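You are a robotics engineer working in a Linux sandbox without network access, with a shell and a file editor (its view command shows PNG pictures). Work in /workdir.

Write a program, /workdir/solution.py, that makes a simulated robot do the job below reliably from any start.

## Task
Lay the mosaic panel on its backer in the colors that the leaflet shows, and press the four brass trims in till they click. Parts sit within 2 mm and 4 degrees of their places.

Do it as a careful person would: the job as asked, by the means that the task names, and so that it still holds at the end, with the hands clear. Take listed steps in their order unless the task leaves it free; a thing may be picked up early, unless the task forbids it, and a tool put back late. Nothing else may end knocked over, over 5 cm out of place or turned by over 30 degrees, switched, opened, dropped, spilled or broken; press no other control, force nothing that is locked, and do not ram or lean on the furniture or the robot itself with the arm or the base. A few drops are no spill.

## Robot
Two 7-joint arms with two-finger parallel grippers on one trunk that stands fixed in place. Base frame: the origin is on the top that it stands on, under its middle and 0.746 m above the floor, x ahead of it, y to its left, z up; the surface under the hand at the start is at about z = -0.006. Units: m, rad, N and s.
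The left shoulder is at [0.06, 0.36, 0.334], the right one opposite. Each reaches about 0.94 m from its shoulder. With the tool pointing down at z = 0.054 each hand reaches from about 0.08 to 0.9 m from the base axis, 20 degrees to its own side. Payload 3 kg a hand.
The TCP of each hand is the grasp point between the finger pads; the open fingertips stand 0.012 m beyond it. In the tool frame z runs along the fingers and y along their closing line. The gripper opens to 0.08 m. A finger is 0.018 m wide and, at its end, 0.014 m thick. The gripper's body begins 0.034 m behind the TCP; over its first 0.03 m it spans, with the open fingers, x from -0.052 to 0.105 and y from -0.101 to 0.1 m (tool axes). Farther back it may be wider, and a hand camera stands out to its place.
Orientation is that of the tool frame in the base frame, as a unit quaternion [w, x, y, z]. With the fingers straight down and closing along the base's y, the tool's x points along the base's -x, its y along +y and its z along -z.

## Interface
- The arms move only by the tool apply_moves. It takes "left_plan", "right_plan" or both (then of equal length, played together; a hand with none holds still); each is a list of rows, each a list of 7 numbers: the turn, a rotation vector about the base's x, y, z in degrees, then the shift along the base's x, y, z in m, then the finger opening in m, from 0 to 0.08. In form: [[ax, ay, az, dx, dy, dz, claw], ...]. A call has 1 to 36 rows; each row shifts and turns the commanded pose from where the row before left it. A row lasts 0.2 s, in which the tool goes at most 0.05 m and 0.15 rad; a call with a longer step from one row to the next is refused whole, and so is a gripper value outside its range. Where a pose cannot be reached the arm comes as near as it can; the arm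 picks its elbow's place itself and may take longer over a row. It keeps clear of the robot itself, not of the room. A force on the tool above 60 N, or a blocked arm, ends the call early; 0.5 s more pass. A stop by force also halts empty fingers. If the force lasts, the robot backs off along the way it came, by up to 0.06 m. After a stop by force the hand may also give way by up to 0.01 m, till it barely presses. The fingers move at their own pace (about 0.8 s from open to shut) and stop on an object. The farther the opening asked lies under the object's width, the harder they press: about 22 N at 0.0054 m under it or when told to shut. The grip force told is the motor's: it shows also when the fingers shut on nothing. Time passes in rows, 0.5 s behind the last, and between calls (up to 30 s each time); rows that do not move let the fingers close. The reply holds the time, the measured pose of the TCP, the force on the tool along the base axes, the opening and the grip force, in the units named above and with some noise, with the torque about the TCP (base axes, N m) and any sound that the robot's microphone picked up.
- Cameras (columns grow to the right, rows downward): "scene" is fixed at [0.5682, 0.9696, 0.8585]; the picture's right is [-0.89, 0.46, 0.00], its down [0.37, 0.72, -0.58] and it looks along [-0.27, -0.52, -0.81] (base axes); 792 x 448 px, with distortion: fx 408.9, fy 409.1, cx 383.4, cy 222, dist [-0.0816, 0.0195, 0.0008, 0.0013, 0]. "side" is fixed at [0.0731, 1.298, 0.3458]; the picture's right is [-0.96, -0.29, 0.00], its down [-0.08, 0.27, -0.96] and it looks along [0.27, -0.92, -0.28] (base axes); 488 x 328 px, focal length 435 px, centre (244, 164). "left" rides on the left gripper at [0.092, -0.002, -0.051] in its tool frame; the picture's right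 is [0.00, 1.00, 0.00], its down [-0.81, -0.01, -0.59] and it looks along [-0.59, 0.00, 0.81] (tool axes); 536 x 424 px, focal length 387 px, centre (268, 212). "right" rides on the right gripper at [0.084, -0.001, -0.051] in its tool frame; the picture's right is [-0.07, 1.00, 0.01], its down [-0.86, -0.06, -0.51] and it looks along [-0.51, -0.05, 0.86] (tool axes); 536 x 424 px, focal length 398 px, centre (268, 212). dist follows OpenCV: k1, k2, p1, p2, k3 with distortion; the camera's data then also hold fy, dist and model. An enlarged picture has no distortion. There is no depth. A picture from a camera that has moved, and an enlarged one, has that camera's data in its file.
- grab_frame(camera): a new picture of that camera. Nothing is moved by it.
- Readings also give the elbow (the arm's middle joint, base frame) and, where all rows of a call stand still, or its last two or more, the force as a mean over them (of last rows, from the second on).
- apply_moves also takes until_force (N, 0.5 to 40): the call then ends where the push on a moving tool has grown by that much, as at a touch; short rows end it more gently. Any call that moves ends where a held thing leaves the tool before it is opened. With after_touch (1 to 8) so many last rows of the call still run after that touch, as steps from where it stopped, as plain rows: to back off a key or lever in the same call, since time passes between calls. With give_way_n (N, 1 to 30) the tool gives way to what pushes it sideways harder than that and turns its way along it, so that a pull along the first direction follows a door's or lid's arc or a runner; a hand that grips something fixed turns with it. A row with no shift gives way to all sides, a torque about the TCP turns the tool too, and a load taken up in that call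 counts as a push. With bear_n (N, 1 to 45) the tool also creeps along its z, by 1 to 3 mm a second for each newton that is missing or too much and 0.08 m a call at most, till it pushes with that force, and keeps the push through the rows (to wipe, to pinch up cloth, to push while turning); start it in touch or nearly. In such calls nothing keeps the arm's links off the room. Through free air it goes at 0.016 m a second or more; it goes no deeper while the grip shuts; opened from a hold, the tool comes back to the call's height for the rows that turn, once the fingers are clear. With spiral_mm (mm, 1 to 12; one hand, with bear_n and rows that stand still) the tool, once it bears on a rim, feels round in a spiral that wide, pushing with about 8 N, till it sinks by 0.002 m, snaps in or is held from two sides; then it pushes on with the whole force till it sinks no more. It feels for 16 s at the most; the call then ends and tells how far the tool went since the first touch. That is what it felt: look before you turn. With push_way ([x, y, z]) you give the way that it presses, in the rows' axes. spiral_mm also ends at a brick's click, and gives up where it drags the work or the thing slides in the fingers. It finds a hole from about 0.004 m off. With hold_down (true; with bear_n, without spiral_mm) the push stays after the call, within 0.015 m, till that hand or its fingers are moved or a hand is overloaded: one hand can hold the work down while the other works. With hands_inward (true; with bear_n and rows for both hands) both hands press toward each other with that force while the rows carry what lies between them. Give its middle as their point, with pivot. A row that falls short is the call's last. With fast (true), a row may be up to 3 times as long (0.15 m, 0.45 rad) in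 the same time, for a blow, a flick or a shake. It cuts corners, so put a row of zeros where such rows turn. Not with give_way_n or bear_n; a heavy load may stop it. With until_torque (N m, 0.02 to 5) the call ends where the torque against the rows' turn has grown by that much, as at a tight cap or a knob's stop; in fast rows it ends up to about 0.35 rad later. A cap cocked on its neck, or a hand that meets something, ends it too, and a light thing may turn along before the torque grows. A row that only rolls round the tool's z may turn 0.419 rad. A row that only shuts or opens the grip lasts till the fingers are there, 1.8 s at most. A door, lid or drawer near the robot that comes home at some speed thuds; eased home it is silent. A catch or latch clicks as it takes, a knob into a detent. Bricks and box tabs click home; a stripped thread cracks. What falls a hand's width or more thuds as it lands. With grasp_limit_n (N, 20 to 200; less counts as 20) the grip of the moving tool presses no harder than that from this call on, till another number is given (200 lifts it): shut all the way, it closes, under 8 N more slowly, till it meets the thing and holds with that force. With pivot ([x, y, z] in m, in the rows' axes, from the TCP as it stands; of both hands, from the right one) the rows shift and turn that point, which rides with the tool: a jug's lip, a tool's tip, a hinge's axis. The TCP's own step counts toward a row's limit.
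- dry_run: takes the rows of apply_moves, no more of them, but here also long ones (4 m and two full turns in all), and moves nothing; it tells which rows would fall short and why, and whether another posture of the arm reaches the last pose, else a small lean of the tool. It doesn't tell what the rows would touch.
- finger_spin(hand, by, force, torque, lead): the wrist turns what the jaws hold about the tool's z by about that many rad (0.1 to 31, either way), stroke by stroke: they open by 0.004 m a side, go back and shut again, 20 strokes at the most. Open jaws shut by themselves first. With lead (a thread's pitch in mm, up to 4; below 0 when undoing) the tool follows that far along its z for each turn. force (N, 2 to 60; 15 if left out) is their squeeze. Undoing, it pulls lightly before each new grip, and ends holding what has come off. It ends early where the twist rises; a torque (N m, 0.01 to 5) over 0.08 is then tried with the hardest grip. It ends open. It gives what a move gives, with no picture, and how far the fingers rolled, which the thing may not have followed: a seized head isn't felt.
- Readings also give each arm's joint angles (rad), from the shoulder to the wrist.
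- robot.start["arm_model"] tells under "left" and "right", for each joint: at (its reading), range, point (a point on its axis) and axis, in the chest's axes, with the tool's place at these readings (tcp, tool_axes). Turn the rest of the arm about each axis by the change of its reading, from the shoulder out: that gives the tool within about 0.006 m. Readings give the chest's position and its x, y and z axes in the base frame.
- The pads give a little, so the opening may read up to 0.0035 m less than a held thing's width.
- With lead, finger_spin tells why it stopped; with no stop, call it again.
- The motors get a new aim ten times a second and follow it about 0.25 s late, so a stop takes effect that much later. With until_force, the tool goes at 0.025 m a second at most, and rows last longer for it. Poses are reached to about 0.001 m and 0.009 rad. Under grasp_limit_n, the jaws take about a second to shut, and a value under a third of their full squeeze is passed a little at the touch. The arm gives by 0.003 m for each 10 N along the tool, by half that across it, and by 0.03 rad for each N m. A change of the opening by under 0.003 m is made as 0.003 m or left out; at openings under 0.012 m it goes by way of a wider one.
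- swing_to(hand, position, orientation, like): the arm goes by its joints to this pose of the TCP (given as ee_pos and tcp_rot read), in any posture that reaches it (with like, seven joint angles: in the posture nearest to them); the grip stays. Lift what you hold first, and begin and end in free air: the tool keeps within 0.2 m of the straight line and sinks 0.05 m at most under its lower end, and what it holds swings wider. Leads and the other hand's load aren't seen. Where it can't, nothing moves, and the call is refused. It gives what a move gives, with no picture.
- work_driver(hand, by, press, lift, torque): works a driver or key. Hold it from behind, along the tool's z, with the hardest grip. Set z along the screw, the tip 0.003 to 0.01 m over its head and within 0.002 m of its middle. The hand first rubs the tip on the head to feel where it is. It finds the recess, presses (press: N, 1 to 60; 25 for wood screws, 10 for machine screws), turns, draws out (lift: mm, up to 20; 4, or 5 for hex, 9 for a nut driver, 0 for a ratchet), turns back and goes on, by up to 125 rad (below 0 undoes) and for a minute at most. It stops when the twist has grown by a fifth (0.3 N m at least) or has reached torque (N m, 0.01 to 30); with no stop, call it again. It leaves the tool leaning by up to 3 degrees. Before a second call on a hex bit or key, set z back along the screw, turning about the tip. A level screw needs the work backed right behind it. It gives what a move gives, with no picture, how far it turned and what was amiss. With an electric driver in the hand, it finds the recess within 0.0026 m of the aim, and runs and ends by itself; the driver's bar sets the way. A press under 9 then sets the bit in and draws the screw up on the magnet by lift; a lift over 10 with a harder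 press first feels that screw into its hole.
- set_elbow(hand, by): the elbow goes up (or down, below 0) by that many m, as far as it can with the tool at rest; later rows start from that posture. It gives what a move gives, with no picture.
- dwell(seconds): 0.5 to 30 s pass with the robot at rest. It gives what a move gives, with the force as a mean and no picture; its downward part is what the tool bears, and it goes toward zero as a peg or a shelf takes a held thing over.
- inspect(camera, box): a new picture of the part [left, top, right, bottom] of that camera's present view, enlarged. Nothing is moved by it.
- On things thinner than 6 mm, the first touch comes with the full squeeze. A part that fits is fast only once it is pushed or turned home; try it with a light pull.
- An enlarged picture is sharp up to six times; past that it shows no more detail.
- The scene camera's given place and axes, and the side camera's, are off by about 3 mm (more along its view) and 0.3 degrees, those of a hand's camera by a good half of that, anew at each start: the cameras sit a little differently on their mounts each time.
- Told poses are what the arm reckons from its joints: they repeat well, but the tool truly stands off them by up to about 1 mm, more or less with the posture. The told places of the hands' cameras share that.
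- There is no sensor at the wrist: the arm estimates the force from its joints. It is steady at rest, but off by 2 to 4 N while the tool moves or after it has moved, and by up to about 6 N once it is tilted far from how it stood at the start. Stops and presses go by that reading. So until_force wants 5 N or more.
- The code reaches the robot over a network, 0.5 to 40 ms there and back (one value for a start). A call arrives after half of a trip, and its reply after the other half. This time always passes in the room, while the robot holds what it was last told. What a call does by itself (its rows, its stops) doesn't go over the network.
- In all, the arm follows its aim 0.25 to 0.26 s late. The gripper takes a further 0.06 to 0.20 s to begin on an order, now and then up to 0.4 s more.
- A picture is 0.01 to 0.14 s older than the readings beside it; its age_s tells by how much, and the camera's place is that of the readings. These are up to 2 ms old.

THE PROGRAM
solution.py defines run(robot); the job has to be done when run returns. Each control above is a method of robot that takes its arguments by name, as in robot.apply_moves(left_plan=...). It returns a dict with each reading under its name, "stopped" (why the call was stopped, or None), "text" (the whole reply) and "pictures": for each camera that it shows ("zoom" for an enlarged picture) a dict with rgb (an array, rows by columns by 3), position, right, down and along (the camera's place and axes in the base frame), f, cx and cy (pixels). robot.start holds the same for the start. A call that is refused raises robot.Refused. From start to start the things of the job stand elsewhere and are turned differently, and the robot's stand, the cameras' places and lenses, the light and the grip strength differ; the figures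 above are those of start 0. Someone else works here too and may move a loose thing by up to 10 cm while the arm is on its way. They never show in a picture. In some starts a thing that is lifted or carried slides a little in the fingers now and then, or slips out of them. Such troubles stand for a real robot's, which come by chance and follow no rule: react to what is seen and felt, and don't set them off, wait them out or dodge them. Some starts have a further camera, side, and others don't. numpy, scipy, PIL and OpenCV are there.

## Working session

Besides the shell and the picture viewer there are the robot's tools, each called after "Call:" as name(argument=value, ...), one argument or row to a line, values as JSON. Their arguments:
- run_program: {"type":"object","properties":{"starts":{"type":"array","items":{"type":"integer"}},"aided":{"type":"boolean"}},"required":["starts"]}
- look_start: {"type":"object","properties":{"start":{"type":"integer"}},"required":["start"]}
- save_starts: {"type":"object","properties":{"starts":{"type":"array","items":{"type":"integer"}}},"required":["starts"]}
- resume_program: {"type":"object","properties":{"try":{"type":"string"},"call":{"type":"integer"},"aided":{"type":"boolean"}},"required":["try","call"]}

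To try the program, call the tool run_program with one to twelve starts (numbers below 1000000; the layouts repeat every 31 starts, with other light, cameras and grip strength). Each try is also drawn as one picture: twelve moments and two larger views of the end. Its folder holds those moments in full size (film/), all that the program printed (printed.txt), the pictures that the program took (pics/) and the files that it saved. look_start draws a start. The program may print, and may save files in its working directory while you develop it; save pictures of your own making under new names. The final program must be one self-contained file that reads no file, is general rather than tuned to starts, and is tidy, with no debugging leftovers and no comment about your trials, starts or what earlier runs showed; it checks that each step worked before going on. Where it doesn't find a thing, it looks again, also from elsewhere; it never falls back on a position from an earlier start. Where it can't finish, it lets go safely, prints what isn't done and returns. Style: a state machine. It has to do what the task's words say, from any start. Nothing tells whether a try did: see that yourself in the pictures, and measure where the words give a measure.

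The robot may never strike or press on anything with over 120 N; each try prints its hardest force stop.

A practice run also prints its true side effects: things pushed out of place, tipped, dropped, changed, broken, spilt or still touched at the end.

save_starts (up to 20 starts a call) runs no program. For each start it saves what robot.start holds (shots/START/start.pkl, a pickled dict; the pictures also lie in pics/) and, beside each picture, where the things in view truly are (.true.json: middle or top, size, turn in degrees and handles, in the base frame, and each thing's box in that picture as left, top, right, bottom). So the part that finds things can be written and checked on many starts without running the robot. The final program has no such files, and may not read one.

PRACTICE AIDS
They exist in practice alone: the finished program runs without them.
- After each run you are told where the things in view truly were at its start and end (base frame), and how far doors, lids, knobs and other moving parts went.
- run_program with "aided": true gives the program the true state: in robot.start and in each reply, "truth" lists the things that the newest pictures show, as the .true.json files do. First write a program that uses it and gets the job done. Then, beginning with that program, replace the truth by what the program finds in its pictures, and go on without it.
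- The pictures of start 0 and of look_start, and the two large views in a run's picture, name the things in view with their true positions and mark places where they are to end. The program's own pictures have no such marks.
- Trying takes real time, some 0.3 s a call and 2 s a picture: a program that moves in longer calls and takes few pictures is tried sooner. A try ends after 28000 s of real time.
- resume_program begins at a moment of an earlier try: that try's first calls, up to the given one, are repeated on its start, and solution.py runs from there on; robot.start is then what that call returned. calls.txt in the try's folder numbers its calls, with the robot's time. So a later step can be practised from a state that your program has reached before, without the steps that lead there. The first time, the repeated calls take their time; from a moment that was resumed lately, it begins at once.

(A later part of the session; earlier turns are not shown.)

```bash
cd /workdir && ls && wc -l src/*.py && cat src/a_base.py src/b_kin.py src/c_motion.py
```

```text
am.py
cal.pkl
dev.py
dims.py
dims2.py
ex1.py
ex2.py
ex3.py
ex4.py
ex5.py
ex6.py
ex7.py
ex8.py
ex9.py
lay.pkl
lib0.py
m1.png
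m2.png
mklay.py
mock.py
mont.py
ov.py
ov0.png
ov1.png
ov2.png
ov2.py
ov3.png
pics
runs
shots
showd.py
solution.py
src
start0
t1.py
t10.py
t11.py
t12.py
t13.py
t14.py
t15.py
t16.py
t17.py
t18.py
t19.py
t2.py
t20.py
t3.py
t4.py
t5.py
t6.py
t7.py
t8.py
t9.py
tplan.py
  141 src/a_base.py
  118 src/b_kin.py
  244 src/c_motion.py
  108 src/d_kit.py
  325 src/e_vision.py
  124 src/f_find.py
  211 src/g_plan.py
  393 src/h_job.py
 1664 total
"""Lays the mosaic panel as its leaflet shows it and presses the four brass trims home.

The file has five parts: geometry, arm kinematics, vision, planning, and the
state machine (class Job) that does the work. Units are m, rad, N and s.
"""
import itertools
from contextlib import suppress
from dataclasses import dataclass, replace
from functools import cache

import cv2
import numpy as np
from scipy import ndimage
from scipy.optimize import linear_sum_assignment
from scipy.sparse.csgraph import dijkstra
from scipy.spatial.transform import Rotation

MM = 1e-3
UP = np.array([0.0, 0.0, 1.0])
HANDS = ("left", "right")


# --------------------------------------------------------------------------
# Geometry
# --------------------------------------------------------------------------

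def turn(vector):
    """Rotation matrix of a rotation vector."""
    return cv2.Rodrigues(np.asarray(vector, float))[0]


def turn_z(angle):
    c, s = np.cos(angle), np.sin(angle)
    return np.array([[c, -s, 0.0], [s, c, 0.0], [0.0, 0.0, 1.0]])


def turn_vector(rot):
    return Rotation.from_matrix(rot).as_rotvec()


def wrap(angle, period=2 * np.pi):
    return (angle + period / 2) % period - period / 2


@dataclass(frozen=True, eq=False)
class Pose:
    pos: np.ndarray
    rot: np.ndarray

    def __mul__(self, other):
        return Pose(self.pos + self.rot @ other.pos, self.rot @ other.rot)

    def inverse(self):
        return Pose(-self.rot.T @ self.pos, self.rot.T)

    def to_world(self, points):
        return np.asarray(points) @ self.rot.T + self.pos

    def to_local(self, points):
        return (np.asarray(points) - self.pos) @ self.rot

    def shifted(self, by):
        return Pose(self.pos + by, self.rot)

    def raised(self, by):
        return self.shifted(by * UP)

    def nudged(self, step):
        """Shifted by step[:3] and turned by step[3:6], both in its own axes."""
        return self * Pose(np.asarray(step[:3], float), turn(step[3:6]))

    @property
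    def yaw(self):
        return float(np.arctan2(self.rot[1, 0], self.rot[0, 0]))

    @property
    def tilt(self):
        return float(np.arccos(min(1.0, abs(self.rot[2, 2]))))


def flat_pose(x, y, z, yaw):
    return Pose(np.array([x, y, z], float), turn_z(yaw))


def tool_pose(pos, yaw, lean=0.0):
    """Fingers down, the camera's side facing yaw; lean tips the wrist toward that side."""
    return Pose(np.asarray(pos, float), turn_z(yaw) @ turn([0, lean, 0]) @ np.diag([1.0, -1.0, -1.0]))


def between(a, b, share):
    return Pose(a.pos + share * (b.pos - a.pos), turn(share * turn_vector(b.rot @ a.rot.T)) @ a.rot)


def grid(pose, half_x, half_y, step):
    """Points that cover a rectangle in the pose's x-y plane; rows run along y, columns along x."""
    nx, ny = int(half_x / step), int(half_y / step)
    x, y = np.meshgrid(np.arange(-nx, nx + 1) * step, np.arange(-ny, ny + 1) * step)
    return pose.to_world(np.stack([x, y, 0 * x], -1))


CORNERS = np.array(list(itertools.product((-0.5, 0.5), repeat=3)))


@dataclass(frozen=True, eq=False)
class Box:
    """A cuboid about its middle: x is its length, y its width, z its height."""
    pose: Pose
    size: np.ndarray

    def corners(self):
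        return self.pose.to_world(CORNERS * self.size)

    def grown(self, margin):
        return Box(self.pose, self.size + 2 * np.asarray(margin))

    def shifted(self, by):
        return Box(self.pose.shifted(by), self.size)

    @property
    def top(self):
        return float(self.pose.pos[2] + self.size[2] / 2)

    @property
    def bottom(self):
        return float(self.pose.pos[2] - self.size[2] / 2)

    def gap(self, other):
        """Clearance between two level boxes seen from above (below 0: they overlap)."""
        axes = np.hstack([self.pose.rot[:2, :2], other.pose.rot[:2, :2]])
        halves = np.concatenate([self.size[:2], other.size[:2]]) / 2
        return float((np.abs((other.pose.pos - self.pose.pos)[:2] @ axes) - halves @ np.abs(axes.T @ axes)).max())

    def hides(self, eye, points):
        """Which of the points lie in or behind the box as seen from the eye."""
        start = self.pose.to_local(eye)
        way = self.pose.to_local(points) - start + 1e-12
        t1, t2 = (-self.size / 2 - start) / way, (self.size / 2 - start) / way
        enter, leave = np.minimum(t1, t2).max(-1), np.maximum(t1, t2).min(-1)
        return (enter < leave) & (enter < 1) & (leave > 0)


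# --------------------------------------------------------------------------
# The arms
# --------------------------------------------------------------------------

TIP = 0.012                       # the fingertips stand this far beyond the TCP
FINGER_WIDE, FINGER_THICK = 0.018, 0.014
FULL_OPEN = 0.08
FINGER_TIPS = CORNERS * [FINGER_WIDE, FULL_OPEN + 2 * FINGER_THICK, 2 * TIP]

# The hand as balls (x, y, z, radius) in the tool frame: body, camera, side box, wrist.
HAND_BALLS = np.array(
    [[x, y, z, 0.006] for x in (-0.024, 0.024) for y in np.linspace(-0.097, 0.097, 7) for z in (-0.04, -0.1, -0.15)]
    + [[0.098, 0, -0.063, 0.024], [0.06, 0, -0.08, 0.015], [-0.038, 0, -0.06, 0.024]]
    + [[0, 0, z, 0.052] for z in (-0.15, -0.2, -0.245)])


def finger_boxes(tool, opening):
    """The pads and the shanks of both fingers."""
    parts = (((FINGER_THICK / 2, 0.003), (FINGER_WIDE, FINGER_THICK, 0.018)),
             ((0.017, -0.02), (0.022, 0.022, 0.03)))
    return [Box(tool * Pose(np.array([0, side * (opening / 2 + y), z]), np.eye(3)), np.array(size))
            for (y, z), size in parts for side in (-1, 1)]


class ArmModel:
    """Kinematics and bulk of one arm; all methods work on batches of joint angles."""

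    def __init__(self, model, chest):
        self.reference = np.array(model["at"])
        self.low, self.high = np.array(model["range"]).T
        self.points = chest.to_world(model["point"])
        axes = np.array(model["axis"]) @ chest.rot.T
        self.axes = axes / np.linalg.norm(axes, axis=1, keepdims=True)
        tool_rot = Rotation.from_matrix(np.array(model["tool_axes"]).T).as_matrix()
        self.tool = chest * Pose(np.array(model["tcp"]), tool_rot)
        self.shoulder = self.points[0]
        self.sense = np.sign(self.axes[0, 2])
        self.cross = np.cross(np.eye(3), self.axes[:, None, :])

    def forward(self, q):
        """Joint points, joint axes, tool position and tool rotation."""
        q = np.atleast_2d(q) - self.reference
        rot, shift = np.tile(np.eye(3), (len(q), 1, 1)), np.zeros((len(q), 3))
        points, axes = [], []
        for j, k in enumerate(self.cross):
            points.append(rot @ self.points[j] + shift)
            axes.append(rot @ self.axes[j])
            angle = q[:, j, None, None]
            rot = rot @ (np.eye(3) + np.sin(angle) * k + (1 - np.cos(angle)) * (k @ k))
            shift = points[-1] - rot @ self.points[j]
        return np.stack(points, 1), np.stack(axes, 1), rot @ self.tool.pos + shift, rot @ self.tool.rot

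    def pose_at(self, q):
        _, _, pos, rot = self.forward(q)
        return Pose(pos[0], rot[0])

    def solve(self, pos, rot, q, rounds=25, margin=0.04):
        """Joint angles near q that put the tool at pos and rot, and whether they do."""
        q = np.array(np.atleast_2d(q), float)
        for _ in range(rounds):
            points, axes, at, facing = self.forward(q)
            error = np.c_[pos - at, 0.3 * turn_vector(rot @ facing.transpose(0, 2, 1))]
            reached = np.abs(error).max(1) < 2e-4
            if reached.all():
                break
            jac = np.concatenate([np.cross(axes, at[:, None] - points), 0.3 * axes], 2)
            for _ in range(2):
                gram = jac.transpose(0, 2, 1) @ jac + 1e-4 * np.eye(6)
                step = (jac @ np.linalg.solve(gram, error[..., None]))[..., 0]
                stuck = ((q <= self.low + margin) & (step < 0)) | ((q >= self.high - margin) & (step > 0))
                jac[stuck] = 0
            step *= 0.4 / np.maximum(0.4, np.abs(step).max(1, keepdims=True))
            q = np.clip(q + step, self.low + margin, self.high - margin)
        return q, reached

    def postures(self, pose):
        """The postures that reach a pose: elbow up, elbow swung out, and forearm rolled over for close work."""
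        if np.linalg.norm((pose.pos - self.shoulder)[:2]) > 0.95:
            return np.zeros((0, 7))
        bearing = self.sense * np.arctan2(*(pose.pos - self.shoulder)[1::-1])
        middle = (self.low[6] + self.high[6]) / 2
        seeds = np.array([[bearing - 0.8 * s, 0.3 - 0.7 * abs(s), s, 2.2 + 0.4 * abs(s), 0.8 * s, 0.6, middle]
                          for s in (0, -0.6, 0.6, -1.3, 1.3)]
                         + [[bearing + 0.3 * np.sin(s), 0.3, 0.15 * s, 2.8, s, -0.1, middle]
                            for s in (-2.6, -2.0, -1.3, 1.3, 2.0, 2.6)])
        _, axes, _, rot = self.forward(seeds)
        seeds[:, 6] += wrap(pose.yaw - np.arctan2(rot[:, 1, 0], rot[:, 0, 0])) * np.sign(axes[:, 6, 2])
        q, reached = self.solve(pose.pos, pose.rot, seeds)
        return q[reached]

    def strain(self, q):
        """How awkward postures are: twisted, stretched out or near the ends of the joints."""
        q = np.atleast_2d(q)
        slack = np.minimum(q - self.low, self.high - q)
        return (q[:, 2] ** 2 + 0.25 * q[:, 4] ** 2 + (np.clip(1 - slack / 0.25, 0, 1) ** 2).sum(1)
                + 2 * np.clip(1.2 - q[:, 3], 0, None))

    def balls(self, q, load):
        """Centres and radii of balls that cover the arm, then the hand; the corners of its load have no radius."""
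        p, a, pos, rot = self.forward(q)
        forearm = p[:, 4] + a[:, 4] * np.sum((p[:, 3] - p[:, 4]) * a[:, 4], 1, keepdims=True) * 0.8
        links = ((p[:, 0] - 0.072 * a[:, 1], p[:, 0] + 0.072 * a[:, 1], 3, 0.064),
                 (p[:, 0], p[:, 2], 5, 0.064),
                 (p[:, 3] - 0.058 * a[:, 3], p[:, 3] + 0.058 * a[:, 3], 3, 0.06),
                 (forearm, p[:, 4], 6, 0.06),
                 (p[:, 4] - 0.075 * a[:, 5], p[:, 4] + 0.075 * a[:, 5], 2, 0.066))
        centres = [np.linspace(start, end, n, axis=1) for start, end, n, _ in links]
        hand = np.vstack([HAND_BALLS, *([np.pad(load.corners(), ((0, 0), (0, 1)))] if load else [])])
        radii = np.concatenate([[r] * n for _, _, n, r in links] + [hand[:, 3]])
        return np.concatenate(centres + [pos[:, None] + hand[:, :3] @ rot.transpose(0, 2, 1)], 1), radii

    def foot_balls(self):
        """Balls (x, y, z, radius) that cover the arm's fixed foot and column."""
        foot = np.array([[0, 0, 0.02, 0.08], [-0.06, 0, 0.02, 0.098], [0, 0, 0.07, 0.072], [0, 0, 0.12, 0.064],
                         [0, 0, 0.17, 0.062], [0, 0, 0.22, 0.07], [0, 0, 0.28, 0.085]])
        return foot + [*self.shoulder[:2], 0, 0]


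# The camera mast between the arms, as balls (x, y, z, radius).
MAST_BALLS = np.array([[0, 0, 0.03, 0.056], [0.042, 0, 0.095, 0.04], [-0.07, 0, 0.1, 0.05]]
                      + [[-0.1 * z, 0, z, 0.022] for z in np.arange(0.13, 0.9, 0.05)])
STAND_TOP, STAND_SLOPE, STAND_RECESS = 0.28, 0.45, 0.032    # outline that covers a leaflet stand, front or back
PASSING_HEIGHT = 0.038                                      # over the table: clears the finished panel
GIVE = 0.33 * MM                                            # of the arm, for each newton
PARKED = np.array([-1.3, -0.2, 0.0, 2.0, 0.0, 1.34, -1.3])


class Setback(Exception):
    """A step did not work out; the state machine looks again and tries anew."""


def shortest_way(nodes, passable):
    """The postures on the quickest way from the first node to the second, or None."""
    cost = np.abs(nodes[:, None] - nodes).max(2) + 0.6
    verdict = cache(lambda a, b: passable(nodes[a], nodes[b]))
    while True:
        distance, before = dijkstra(cost, indices=0, return_predecessors=True)
        if np.isinf(distance[1]):
            return None
        way = [1]
        while way[0] != 0:
            way.insert(0, int(before[way[0]]))
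        blocked = next((leg for leg in itertools.pairwise(way) if not verdict(*leg)), None)
        if blocked is None:
            return nodes[way[1:]]
        cost[blocked] = np.inf


class Room:
    """What the arms must keep clear of: the table, the stands behind the work, the robot."""

    def __init__(self):
        self.table = 0.0
        self.foot_y, self.foot_x = np.array([0.0]), np.array([0.40])

    def foot(self, y):
        """How far ahead the stands begin."""
        return np.interp(y, self.foot_y, self.foot_x)

    def stand_gap(self, box):
        """How far before the stands a box lies."""
        x, y, _ = box.corners().T
        return float((self.foot(y) - x).min())

    def clearance(self, model, q, load, other, other_q):
        """Room to spare for each posture in q, with a load in the hand and the other arm in posture other_q."""
        centres, radii = model.balls(q, load)
        x, y, z = centres[..., 0], centres[..., 1], centres[..., 2] - self.table
        ahead = self.foot(y) + np.minimum(STAND_SLOPE * z, STAND_RECESS) - x
        above = np.where(radii > 0, z - 0.022, np.inf)
        spare = (np.minimum(np.maximum(ahead, z - STAND_TOP), above) - radii).min(1)
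        other_centres, other_radii = other.balls(other_q, None)
        fixed = np.vstack([np.c_[other_centres[0], other_radii], other.foot_balls(), MAST_BALLS])
        for balls, first, margin in ((fixed, 0, 0.012), (model.foot_balls(), 11, 0.028)):
            mine = centres[:, first:]
            squared = (mine ** 2).sum(2)[..., None] - 2 * mine @ balls[:, :3].T + (balls[:, :3] ** 2).sum(1)
            gaps = np.sqrt(np.abs(squared)) - radii[first:, None] - balls[:, 3]
            spare = np.minimum(spare, gaps.min((1, 2)) - margin)
        gaps = np.linalg.norm(centres[:, 17:, None] - centres[:, None, :6], axis=3) - radii[17:, None] - radii[:6]
        return np.minimum(spare, gaps.min((1, 2)) - 0.012)


class Arm:
    """Moves one arm and keeps its newest readings."""

    def __init__(self, robot, name, room):
        start = robot.start
        chest = Pose(np.array(start["chest position"]), np.array(start["chest axes"]).T)
        self.robot, self.name, self.room = robot, name, room
        self.model = ArmModel(start["arm_model"][name], chest)
        self.other = None
        self.reply = start
        self.opening = FULL_OPEN
        self.load = None                              # the held part as a box in the tool frame
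        self.camera = self.pose.inverse() * camera_pose(start["pictures"][name])
        self.mount = Pose(np.zeros(3), np.eye(3))     # the camera's true pose in its told one
        self.clicked = False                          # a click was heard since this was last reset

    @property
    def pose(self):
        w, x, y, z = self.reply[self.name + "_tcp_rot"]
        return Pose(np.array(self.reply[self.name + "_ee_pos"]), Rotation.from_quat([x, y, z, w]).as_matrix())

    @property
    def joints(self):
        return np.array(self.reply[self.name + "_joint angles"])

    @property
    def width(self):
        return self.reply[self.name + "_gripper_width"]

    @property
    def tip(self):
        """The height of the fingertips."""
        return float(self.pose.to_world(TIP * UP)[2])

    def clearance(self, q, other_q=PARKED):
        return self.room.clearance(self.model, q, self.load, self.other.model, other_q)

    def postures(self, poses, margin=0.0):
        """The postures at the last of some nearby poses from which all are reached, and their strain."""
        q = self.model.postures(poses[0])
        strain = np.zeros(len(q))
        for pose in poses:
            if len(q):
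                q, reached = self.model.solve(pose.pos, pose.rot, q)
                free = reached & (self.clearance(q) > margin)
                q, strain = q[free], np.maximum(strain, self.model.strain(q))[free]
        return q, strain

    def vantage(self, point, distance, yaw, lean):
        """The postures that turn the camera on a point, and their strain."""
        tool = tool_pose(point, yaw, lean)
        return self.postures([tool.shifted(point - (tool * self.camera).to_world([0, -0.12 * distance, distance]))])

    def snap(self):
        self.play(self.rows())
        picture = self.robot.grab_frame(camera=self.name)["pictures"][self.name]
        return View(picture, self.mount, [box.grown(3 * MM) for box in finger_boxes(self.pose, self.width)])

    def take(self, reply):
        self.reply = reply
        self.clicked |= any(word in str(reply.get("heard")) for word in ("click", "snap"))
        return reply["stopped"]

    # Straight moves

    def play(self, rows, **options):
        rows = [[float(v) for v in row] for row in rows]
        for first in range(0, len(rows), 36):
            if self.take(self.robot.apply_moves(**{self.name + "_plan": rows[first:first + 36]}, **options)):
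                break
        return self.reply["stopped"]

    def rows(self, shift=(0, 0, 0), turning=(0, 0, 0), speed=0.15):
        count = max(1, int(np.ceil(max(np.linalg.norm(shift) / (0.2 * speed), np.linalg.norm(turning) / 0.1))))
        return [[*np.degrees(turning) / count, *np.divide(shift, count), self.opening]] * count

    def glide(self, goal):
        """Go straight to a pose through free air."""
        stopped = self.play(self.rows(goal.pos - self.pose.pos, turn_vector(goal.rot @ self.pose.rot.T)))
        if stopped or np.linalg.norm(self.pose.pos - goal.pos) > 8 * MM:
            raise Setback(stopped or "the arm fell short")

    def rise(self, by):
        self.play(self.rows(by * UP))

    def rise_to(self, tip):
        """Bring the fingertips to a height; after a touch the arm is sprung, so it may take a second step."""
        for _ in range(3):
            if abs(tip - self.tip) > 0.55 * MM:
                self.rise(tip - self.tip)

    def touch(self, lowest):
        """Feel down till the hand meets something; gives the height of the fingertips there."""
        if not self.play(self.rows((lowest - self.tip) * UP, speed=0.01), until_force=6):
            raise Setback("the fingers felt nothing under them")
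        return self.tip

    def press(self, force):
        """From a touch on, press harder by that force."""
        self.play(self.rows(-force * GIVE * UP, speed=0.01))

    def set_fingers(self, opening):
        if opening != self.opening:
            self.opening = float(min(opening, FULL_OPEN))
            self.play(self.rows())

    # Moves by the joints

    def passable(self, start, goal):
        """Whether the direct swing between two postures is free and passes over all that lies on the table."""
        q = np.linspace(start, goal, 3 + int(np.abs(goal - start).max() / 0.05))
        _, _, pos, rot = self.model.forward(q)
        low_points = np.vstack([FINGER_TIPS, *([self.load.corners()] if self.load else [])])
        lowest = pos[:, 2] + (rot[:, 2] @ low_points.T).min(1)
        share = np.linspace(0, 1, len(q))
        from_ends = np.linalg.norm(pos[:, None] - pos[[0, -1]], axis=2) + 0.05 * np.linalg.norm(
            rot[:, None, :, 0] - rot[[0, -1], :, 0], axis=2)
        floor = np.minimum(self.room.table + PASSING_HEIGHT, (lowest[[0, -1]] - 3 * MM + 0.3 * from_ends).min(1))
        if np.any(lowest < floor) or rot[:, 2, 2].max() > -0.6:
            return False
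        spare = self.clearance(q, self.other.joints)
        return bool(np.all(spare > min(0, spare[0] - MM, spare[-1] - MM) + np.minimum(0.03 * share * (1 - share), 0.004)))

    def way_to(self, goal):
        """Postures that lead to goal by free swings: the shortest way through a net of random ones."""
        start, chance = self.joints, np.random.default_rng(0)
        if self.passable(start, goal):
            return [goal]
        for spread in (0.02, 0.06, 0.12, 0.2):
            q = start + np.clip(chance.uniform(-0.2, 1.2, (60, 1)), 0, 1) * (goal - start)
            _, _, pos, rot = self.model.forward(q)
            pos += chance.normal(0, spread, pos.shape)
            level = self.room.table + PASSING_HEIGHT + 0.03
            pos[:, 2] = level + np.abs(pos[:, 2] - level)
            upright = np.array([tool_pose(UP, Pose(UP, facing).yaw).rot for facing in rot])
            q, reached = self.model.solve(pos, upright, q)
            nodes = np.vstack([start, goal, q[reached & (self.clearance(q, self.other.joints) > 0.005)]])
            way = shortest_way(nodes, self.passable)
            if way is not None:
                return way
        raise Setback("there is no free way for the arm")

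    def swing(self, goal, splits=0):
        """Swing straight in the joints, in legs short enough for swing_to."""
        start, pose = self.joints, self.model.pose_at(goal)
        pos = self.model.forward(np.linspace(start, goal, 9))[2]
        if np.linalg.norm(pos - np.linspace(pos[0], pos[-1], 9), axis=1).max() < 0.12:
            x, y, z, w = Rotation.from_matrix(pose.rot).as_quat().tolist()
            with suppress(self.robot.Refused):
                if self.take(self.robot.swing_to(hand=self.name, position=pose.pos.tolist(),
                                                 orientation=[w, x, y, z], like=goal.tolist())):
                    raise Setback(self.reply["stopped"])
                return
        if splits > 3:
            self.glide(pose)
        else:
            self.swing((start + goal) / 2, splits + 1)
            self.swing(goal, splits + 1)

    def travel(self, goal):
        for q in self.way_to(goal):
            self.swing(q)

    def park(self):
        if np.abs(self.joints - PARKED).max() > 0.2:
            self.travel(PARKED)

    def go(self, goal):
        """Travel with the other arm out of the way."""
        self.other.park()
        self.travel(goal)

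    def aim(self, pose, like):
        """Go to a pose in a posture like the given one."""
        q, reached = self.model.solve(pose.pos, pose.rot, like, margin=0.01)
        if not reached[0] or self.clearance(q)[0] < -3 * MM:
            raise Setback("the hand has no room there")
        self.go(q[0])
```

```bash
cd /workdir && cat src/d_kit.py src/e_vision.py
```

```text
# --------------------------------------------------------------------------
# The kit. These are its proportions; its scale is measured on the backer.
# The backer's frame lies under its middle: x runs along the rows, y away from the red mark.
# --------------------------------------------------------------------------

SIZES = {"short tile": (48, 23, 10), "medium tile": (73, 23, 10), "long tile": (98, 23, 10),
         "short trim": (131, 12, 16), "long trim": (259, 12, 16)}
SIZES = {kind: np.array(size) * MM for kind, size in SIZES.items()}
TILES = [kind for kind in SIZES if kind.endswith("tile")]
PLATE = np.array([275, 179, 12]) * MM
FIELD = np.array([231, 135]) * MM                 # the area of the tiles' pockets
ROWS, ROW_PITCH, CHANNEL, JOINT = 5, 27 * MM, 16 * MM, 4 * MM
RIB_THICK, RIB_CREST, RIB_WALL, RIB_HIGH = 3 * MM, 0.4 * MM, 1.6 * MM, 4 * MM
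BEVEL, MARK = 0.5 * MM, 84 * MM

# Red, green and blue of the parts as shares of the backer's grey, and of the leaflet's inks as shares of its paper.
TINTS = {"white": (1.5, 1.5, 1.5), "black": (0.6, 0.6, 0.62), "brown": (0.97, 0.76, 0.65),
         "green": (0.7, 0.95, 0.73), "brass": (1.35, 1.1, 0.48)}
INKS = {"white": (0.92, 0.91, 0.86), "black": (0.22, 0.22, 0.23), "brown": (0.46, 0.28, 0.2),
        "green": (0.23, 0.43, 0.23)}


@dataclass(eq=False)
class Slot:
    """A place on the backer and what belongs in it."""
    kind: str
    colour: str
    x: float
    y: float
    yaw: float
    step: int
    filled: bool = False

    def __str__(self):
        return f"{self.colour} {self.kind} of step {self.step}"


@dataclass(eq=False)
class Part:
    """A loose tile or trim."""
    kind: str
    box: Box
    tint: np.ndarray
    score: float
    colour: str = ""

    def fits(self, slot):
        return (self.kind, self.colour) == (slot.kind, slot.colour)


@dataclass(frozen=True, eq=False)
class Backer:
    pose: Pose
    scale: float

    @property
    def box(self):
        size = (PLATE + RIB_HIGH * UP) * self.scale
        return Box(self.pose * flat_pose(0, 0, size[2] / 2, 0), size)

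    def to_world(self, points):
        return self.pose.to_world(np.multiply(points, self.scale))

    def changed(self, by):
        """Shifted by by[:3] in its own axes, turned by by[3] and grown by the share by[4]."""
        return Backer(self.pose * flat_pose(*by[:4]), self.scale * (1 + by[4]))

    def face(self):
        """Points that cover the top of the plate."""
        return self.to_world(grid(flat_pose(0, 0, PLATE[2], 0), *PLATE[:2] / 2 - MM, 4 * MM))

    def seat(self, slot):
        """The slot's part as it is to lie."""
        size = SIZES[slot.kind]
        middle = np.array([slot.x, slot.y, PLATE[2] + size[2] / 2]) * self.scale
        return Box(self.pose * flat_pose(*middle, slot.yaw), size * self.scale)


def make_slots(rows):
    """The leaflet's steps: the rows from the far one to the red mark, the short trims, the long trims."""
    slots = []
    for number, row in enumerate(rows):
        x = -FIELD[0] / 2
        for kind, colour in row:
            pitch = SIZES[kind][0] + JOINT
            slots.append(Slot(kind, colour, x + pitch / 2, (ROWS // 2 - number) * ROW_PITCH, 0.0, number + 2))
            x += pitch
    x, y = (FIELD + CHANNEL) / 2
    slots += [Slot("short trim", "brass", side * x, 0.0, np.pi / 2, ROWS + 2) for side in (-1, 1)]
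    slots += [Slot("long trim", "brass", 0.0, side * y, 0.0, ROWS + 3) for side in (-1, 1)]
    return slots


def rib_lines(slots):
    """The middle lines of the ribs, as pairs of (x, y) in the backer's frame."""
    x, y = FIELD / 2
    out_x, out_y = FIELD / 2 + CHANNEL
    lines = [((-x, at), (x, at)) for at in np.linspace(-y, y, ROWS + 1)]
    for side in (-1, 1):
        lines += [((-out_x, side * out_y), (out_x, side * out_y)),
                  ((side * x, -y), (side * x, y)), ((side * out_x, -y), (side * out_x, y))]
    for slot in slots:
        end = slot.x + (SIZES[slot.kind][0] + JOINT) / 2
        if slot.kind in TILES and end < x - JOINT:
            lines.append(((end, slot.y - ROW_PITCH / 2), (end, slot.y + ROW_PITCH / 2)))
    return np.array(lines)


# --------------------------------------------------------------------------
# Vision
# --------------------------------------------------------------------------

FIXED = 1e-5                      # as a spread: the fit leaves this value as it is

# Lightness and two hues. The hues count more, as a glossy black tile can be just as light as the mat.
TONES = np.array([[0.6, 0.6, 0.6], [3.2, -3.2, 0.0], [0.8, 0.8, -1.6]]) / 110


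def pick_pixels(image, pixels):
    """Bilinear look-up of an array of pixel positions."""
    at = (pixels - 0.5).astype(np.float32).reshape(-1, pixels.shape[-2], 2)
    found = cv2.remap(image, at, None, cv2.INTER_LINEAR, borderMode=cv2.BORDER_REPLICATE)
    return found.reshape(*pixels.shape[:-1], *image.shape[2:])


def camera_pose(picture):
    axes = np.stack([picture["right"], picture["down"], picture["along"]], 1)
    return Pose(np.array(picture["position"], float), Rotation.from_matrix(axes).as_matrix())


class View:
    """A picture of a hand camera, with the camera's pose and the boxes that block its sight."""

    def __init__(self, picture, mount, blockers):
        self.rgb = picture["rgb"].astype(np.float32)
        self.tones = cv2.GaussianBlur(cv2.transform(self.rgb, TONES), (0, 0), 0.6)
        self.told = camera_pose(picture)
        self.pose = self.told * mount
        self.focal, self.centre = picture["f"], np.array([picture["cx"], picture["cy"]])
        self.shape = np.array(self.rgb.shape[1::-1])
        self.blockers = list(blockers)

    def project(self, points):
        local = self.pose.to_local(points)
        return self.centre + self.focal * local[..., :2] / np.maximum(local[..., 2:], 1e-3)

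    def sees(self, points, blockers=()):
        pixels = self.project(points)
        seen = np.all((pixels > 3) & (pixels < self.shape - 3), -1)
        for box in (*self.blockers, *blockers):
            seen &= ~box.hides(self.pose.pos, points)
        return seen

    def colours(self, points):
        return pick_pixels(self.rgb, self.project(points))

    def usual_colour(self, points, blockers=()):
        """The median colour of those of the points that are in sight, or None."""
        seen = self.sees(points, blockers)
        return np.median(self.colours(points)[seen], 0) + 1 if seen.sum() > 8 else None

    def greenness(self, points, blockers):
        """A picture of how much greener each pixel is than the points, in light and shade alike."""
        grey = self.usual_colour(points, blockers)
        rgb = self.rgb / (128 if grey is None else grey)
        return cv2.GaussianBlur(4 * (rgb[..., 1] - rgb[..., 0]), (0, 0), 0.6)


def pieces(start, end, length, trim, beside=((0, 0, 0),)):
    """A line, less trim at both ends, cut into pieces.

    Each is a row of its middle, its half vector and the offsets of four edges that run along it.
    """
    span = np.linalg.norm(end - start)
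    way = (end - start) / span
    count = max(1, int(round((span - 2 * trim) / length)))
    half = (span - 2 * trim) / count / 2
    rows = np.tile(np.vstack([start, way * half, np.resize(beside, (4, 3))]), (count, 1, 1))
    rows[:, 0] += way * (trim + half * (2 * np.arange(count)[:, None] + 1))
    return rows


@dataclass
class Sightings:
    """Where pieces of a model's lines were found in a view."""
    view: View
    points: np.ndarray       # in the model's frame
    ways: np.ndarray         # along the line, in the model's frame
    normals: np.ndarray      # across the line, in the picture
    pixels: np.ndarray
    weights: np.ndarray
    reach: np.ndarray        # how far it was looked for, in pixels

    def misses(self, points):
        return np.sum((self.view.project(points) - self.pixels) * self.normals, 1)

    def trust(self, misses):
        return self.weights / (1 + (misses / np.maximum(0.6, self.reach / 4)) ** 2) ** 2


def sight(view, pose, lines, reach, blockers, scale=1.0, greenness=None):
    """Look across each piece of a model for its pattern of edges, whichever of their sides is the lighter.

    With greenness, only an edge counts that is greener on the right of its line.
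    """
    ends = pose.to_world((lines[:, :1] + np.linspace(-1, 1, 7)[:, None] * lines[:, 1:2]) * scale)
    beside = pose.to_world((lines[:, :1] + lines[:, 2:]) * scale)
    seen = view.sees(np.concatenate([ends[:, ::6], beside], 1), blockers).all(1)
    if not seen.any():
        return None
    lines, ends = lines[seen], ends[seen]
    along = view.project(ends)
    normals = (along[:, -1] - along[:, 0])[:, ::-1] * [1, -1]
    normals /= np.linalg.norm(normals, axis=1, keepdims=True) + 1e-9
    shifts = np.sum((view.project(beside[seen]) - along[:, 3:4]) * normals[:, None], 2)
    reach = np.clip(reach * view.focal / view.pose.to_local(ends[:, 3])[:, 2], 1.5, 30)

    span = np.ceil(reach.max() + np.abs(shifts).max()) + 4
    across = np.arange(-span - 0.75, span + 0.8, 0.5)[:, None] * normals[:, None, None]
    profile = pick_pixels(view.tones if greenness is None else greenness, along[:, :, None] + across).mean(1)
    steps = profile[:, :-3] - profile[:, 3:]
    contrast = np.linalg.norm(steps, axis=2) if greenness is None else np.maximum(steps, 0)
    offsets = np.arange(-np.ceil(reach.max()) - 1, np.ceil(reach.max()) + 1.1, 0.5)
    row = np.arange(len(lines))
    where = np.broadcast_arrays(row[:, None, None], 2 * (shifts[..., None] + offsets + span))
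    response = ndimage.map_coordinates(contrast / (contrast + 0.3), where, order=1).mean(1)

    inner = response[:, 1:-1]
    peaks = (inner >= response[:, :-2]) & (inner > response[:, 2:]) & (np.abs(offsets[1:-1]) <= reach[:, None])
    best = np.argmax(peaks * inner * np.exp(-0.3 * (offsets[1:-1] / reach[:, None]) ** 2), 1) + 1
    before, peak, after = response[row, best - 1], response[row, best], response[row, best + 1]
    found = offsets[best] + 0.25 * np.clip((after - before) / (2 * peak - before - after + 1e-9), -1, 1)
    weights = peaks.any(1) * peak ** 2 / (peak ** 2 + 0.13 ** 2)
    return Sightings(view, lines[:, 0], lines[:, 1], normals, along[:, 3] + found[:, None] * normals, weights, reach)


def fit_lines(look, misses, spread, reach):
    """Robust least squares for values that are expected within spread of zero.

    look(values, width) sights a model, in ever narrower bands; misses(values, sightings) compares it with them.
    Returns the values and, of the pieces last sighted, their middles, their ways and how well they agree (0 to 1).
    """
    values, stiffness, found = np.zeros(len(spread)), np.asarray(spread, float) ** -2, []
    for width in np.geomspace(reach, MM, 2 + int(np.ceil(1.5 * np.log2(reach / MM)))):
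        found = [sightings for sightings in look(values, width) if sightings]
        if not found:
            return values, np.zeros((1, 3)), np.zeros((1, 3)), np.zeros(1)
        for _ in range(3):
            each = misses(values, found)
            now, weights = np.concatenate(each), 4 * np.concatenate([s.trust(m) for s, m in zip(found, each)])
            slope = np.stack([np.concatenate(misses(values + 1e-5 * unit, found)) - now
                              for unit in np.eye(len(values))], 1) / 1e-5
            gram = slope.T @ (weights[:, None] * slope) + np.diag(stiffness)
            values = values - np.linalg.solve(gram, slope.T @ (weights * now) + stiffness * values)
    results = [(s.points, s.ways, s.weights * np.exp(-(m / np.maximum(1.2, 0.5 * s.reach)) ** 4))
               for s, m in zip(found, misses(values, found))]
    return values, *map(np.concatenate, zip(*results))


def fit_score(agreement, groups):
    """From 0 to 1: half of it tells how well all pieces agree, half how well the worst group of them does."""
    return float(agreement.mean() + min(agreement[group].mean() if group.any() else 0.5 for group in groups)) / 2


def backer_outline(eye, top_only):
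    """Pieces of the backer's outline as an eye (given in the backer's frame) sees it, less the red mark."""
    edges = []
    for axis, side in itertools.product((0, 1), (-1, 1)):
        out = side * np.eye(3)[axis]
        way, half = np.cross(UP, out) * PLATE / 2, PLATE[axis] / 2
        profile = ((half - BEVEL, 0), (half, BEVEL), (half, PLATE[2] - BEVEL), (half - BEVEL, PLATE[2]),
                   (FIELD[axis] / 2 + CHANNEL + RIB_CREST / 2, PLATE[2] + RIB_HIGH))
        far, high = max(profile[2 * top_only:], key=lambda corner: (corner[0] - eye @ out) / (eye[2] - corner[1]))
        edges.append(pieces(far * out + high * UP - way, far * out + high * UP + way, 5 * MM, 8 * MM))
    edges = np.concatenate(edges)
    return edges[(np.abs(edges[:, 0, 0]) > MARK / 2 + 5 * MM) | (edges[:, 0, 1] > 0)]


def rib_edges(slots, eye):
    """Pieces of the ribs that an eye (given in the backer's frame) sees from one side."""
    edges = []
    for start, end in np.pad(rib_lines(slots), ((0, 0), (0, 0), (0, 1)), constant_values=PLATE[2] + RIB_HIGH):
        out = np.cross(end - start, UP) / np.linalg.norm(end - start)
        slant = (eye - start) @ out / (eye - start)[2]
        if abs(slant) > 0.2:
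            out *= np.sign(slant) / 2
            foot = out * RIB_THICK - RIB_HIGH * UP
            edges.append(pieces(start, end, 7 * MM, 2.5 * MM,
                                (foot, foot + RIB_WALL * UP, out * RIB_CREST, -out * RIB_CREST)))
    return np.concatenate(edges)


def sight_backer(view, backer, slots, width, blockers):
    """In a wide band, look for the backer's outline against the mat; in a narrow one, for its rim and ribs."""
    eye = backer.pose.to_local(view.pose.pos) / backer.scale
    hiding = [*blockers, *(backer.seat(slot).grown((MM / 2, MM / 2, 0)) for slot in slots if slot.filled)]
    if width > 1.7 * MM:
        searches = [(backer_outline(eye, False), view.greenness(backer.face(), hiding))]
    else:
        searches = [(backer_outline(eye, True), None)] + [(rib_edges(slots, eye), None)] * bool(slots)
    return [sight(view, backer.pose, lines, width, hiding, backer.scale, greenness) for lines, greenness in searches]


def fit_backer(view, backer, slots, blockers, reach, spread):
    """Refine the backer on its edges, within spread (shift, height, yaw, scale). Also gives a score from 0 to 1."""
    shift, height, yaw, scale = spread

    def look(values, width):
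        return sight_backer(view, backer.changed(values), slots, width, blockers)

    def misses(values, found):
        return [s.misses(backer.changed(values).to_world(s.points)) for s in found]

    values, _, ways, agreement = fit_lines(look, misses, [shift, shift, height, yaw, scale], reach)
    return backer.changed(values), fit_score(agreement, ways.T[:2] != 0)


def box_edges(size, eye):
    """Pieces of the upper edges of a box, with the lower ones that an eye (given in the box's frame) can see."""
    edges = []
    for axis, side in itertools.product((0, 1), (-1, 1)):
        out, way = side * np.eye(3)[axis], np.eye(3)[1 - axis] * size / 2
        rim = (out + UP) * size / 2
        shows_side = (eye - rim) @ out > 0.15 * (eye - rim)[2]
        edges.append(pieces(rim - way, rim + way, max(4 * MM, size[1 - axis] / 9), 1.8 * MM,
                            (0 * UP, -size * UP * shows_side)))
    return np.concatenate(edges)


def fit_box(view, box, reach, spread):
    """Refine a box on its edges, within spread (three shifts, three turns). Also gives a score from 0 to 1."""
    size = box.size - 0.6 * BEVEL

    def look(values, width):
        at = box.pose.nudged(values)
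        return [sight(view, at, box_edges(size, at.to_local(view.pose.pos)), width, [])]

    def misses(values, found):
        return [s.misses(box.pose.nudged(values).to_world(s.points)) for s in found]

    values, points, _, agreement = fit_lines(look, misses, spread, reach)
    sides = (points / size).T[:2]
    return Box(box.pose.nudged(values), box.size), fit_score(agreement, np.vstack([sides, -sides]) > 0.499)


def rectangles(view, middle, radius, sizes, step, contrast, least):
    """Rectangles of the given sizes whose outlines show in the level plane through middle.

    Returns (score, key of the size, pose), the best first.
    """
    points = grid(Pose(middle, np.eye(3)), radius, radius, step)
    blur = 0.4 * step * view.focal / np.linalg.norm(view.pose.pos - middle)
    plan = pick_pixels(cv2.GaussianBlur(view.tones, (0, 0), blur), view.project(points))
    seen = view.sees(points).astype(np.float32)
    size, centre = len(plan), len(plan) // 2
    best = {key: np.zeros((2, size, size), np.float32) for key in sizes}
    for degrees in np.arange(0, 180, 2.5):
        warp = cv2.getRotationMatrix2D((centre, centre), degrees, 1)
        image = cv2.warpAffine(plan, warp, (size, size))
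        valid = cv2.erode(cv2.warpAffine(seen, warp, (size, size)), np.ones((5, 5))) > 0.99
        steps = [cv2.blur(cv2.Sobel(image, -1, dx, 1 - dx, ksize=1), (5 - 4 * dx, 1 + 4 * dx)) for dx in (1, 0)]
        steps = [np.sqrt(cv2.transform(s * s, np.ones((1, 3)))) for s in steps]
        ends, sides = (np.clip(a - 0.5 * b, 0, None) ** 2 * valid for a, b in (steps, steps[::-1]))
        ends, sides = ends / (ends + contrast ** 2), sides / (sides + contrast ** 2)
        for key, (length, width, _) in sizes.items():
            long, wide = round(length / step), round(width / step)
            end = cv2.blur(ends, (1, int(0.8 * wide) | 1))
            side = cv2.blur(sides, (int(0.9 * long) | 1, 1))
            four = [np.roll(end, long // 2, 1), np.roll(end, long // 2 - long, 1),
                    np.roll(side, wide // 2, 0), np.roll(side, wide // 2 - wide, 0)]
            crossing = cv2.dilate(end, np.ones((1, max(1, long - 9))))
            score = np.minimum.reduce(four) / 2 + sum(four) / 8 - 0.15 * crossing
            score[:, :long // 2] = score[:, -long // 2:] = 0
            score = cv2.warpAffine(score, warp, (size, size), flags=cv2.WARP_INVERSE_MAP | cv2.INTER_NEAREST)
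            better = score > best[key][0]
            best[key][0][better], best[key][1][better] = score[better], np.radians(degrees)
    found = []
    for key, (score, yaw) in best.items():
        for row, column in np.argwhere((score > least) & (score >= ndimage.maximum_filter(score, 7))):
            found.append((float(score[row, column]), key, Pose(points[row, column], turn_z(float(yaw[row, column])))))
    return sorted(found, key=lambda item: -item[0])


def aim_point(view, height):
    """Where the middle of the picture meets the level plane at that height."""
    way = view.pose.rot[:, 2]
    return view.pose.pos + way * (height - view.pose.pos[2]) / way[2]


def find_backer(view, table):
    """The backer in a view from high above, or None. Its scale and height are rough."""
    sizes = {scale: PLATE * scale for scale in np.arange(0.84, 1.17, 0.015)}
    for _, scale, pose in rectangles(view, aim_point(view, table + PLATE[2]), 0.4, sizes, 3.5 * MM, 0.5, 0.25)[:8]:
        guess = Backer(pose.raised(-PLATE[2]), scale)
        backer, score = fit_backer(view, guess, [], [], 6 * MM, (0.01, FIXED, 0.05, 0.03))
        if not view.sees(backer.box.corners()).all() or score < 0.45:
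            continue
        strip = view.colours(grid(backer.pose.raised(PLATE[2]), 0.025, PLATE[1] / 2 * backer.scale + 2 * MM, MM))
        redness = np.log(strip[..., 0].mean(1) + 10) - np.log(strip[..., 1].mean(1) + 10)
        near, far = redness[:8].max(), redness[-8:].max()
        if abs(near - far) > 0.25:
            return Backer(backer.pose * flat_pose(0, 0, 0, np.pi * (near < far)), backer.scale)
    return None


def calibrate(views, backer, spread):
    """A hand camera's true mount and the backer, from that camera's views of the backer out of several poses."""
    shift, height, yaw, scale = spread

    def mount(values):
        return Pose(values[5:8], turn(values[8:11]))

    def settle(values):
        for view, slack in zip(views, values[11:].reshape(-1, 6)):
            view.pose = (view.told * mount(values)).nudged(slack)
        return backer.changed(values)

    def look(values, width):
        at = settle(values)
        return [sightings for view in views for sightings in sight_backer(view, at, [], width, [])]

    def misses(values, found):
        at = settle(values)
        return [s.misses(at.to_world(s.points)) for s in found]

    spread = ([shift, shift, height, yaw, scale] + [2.5 * MM] * 3 + [0.004] * 3
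              + ([0.15 * MM] * 3 + [0.0005] * 3) * len(views))
    values, _, _, agreement = fit_lines(look, misses, spread, 12 * MM)
    if agreement.mean() < 0.6:
        raise Setback("the backer was not seen well enough to gauge the camera")
    return mount(values), settle(values)
```

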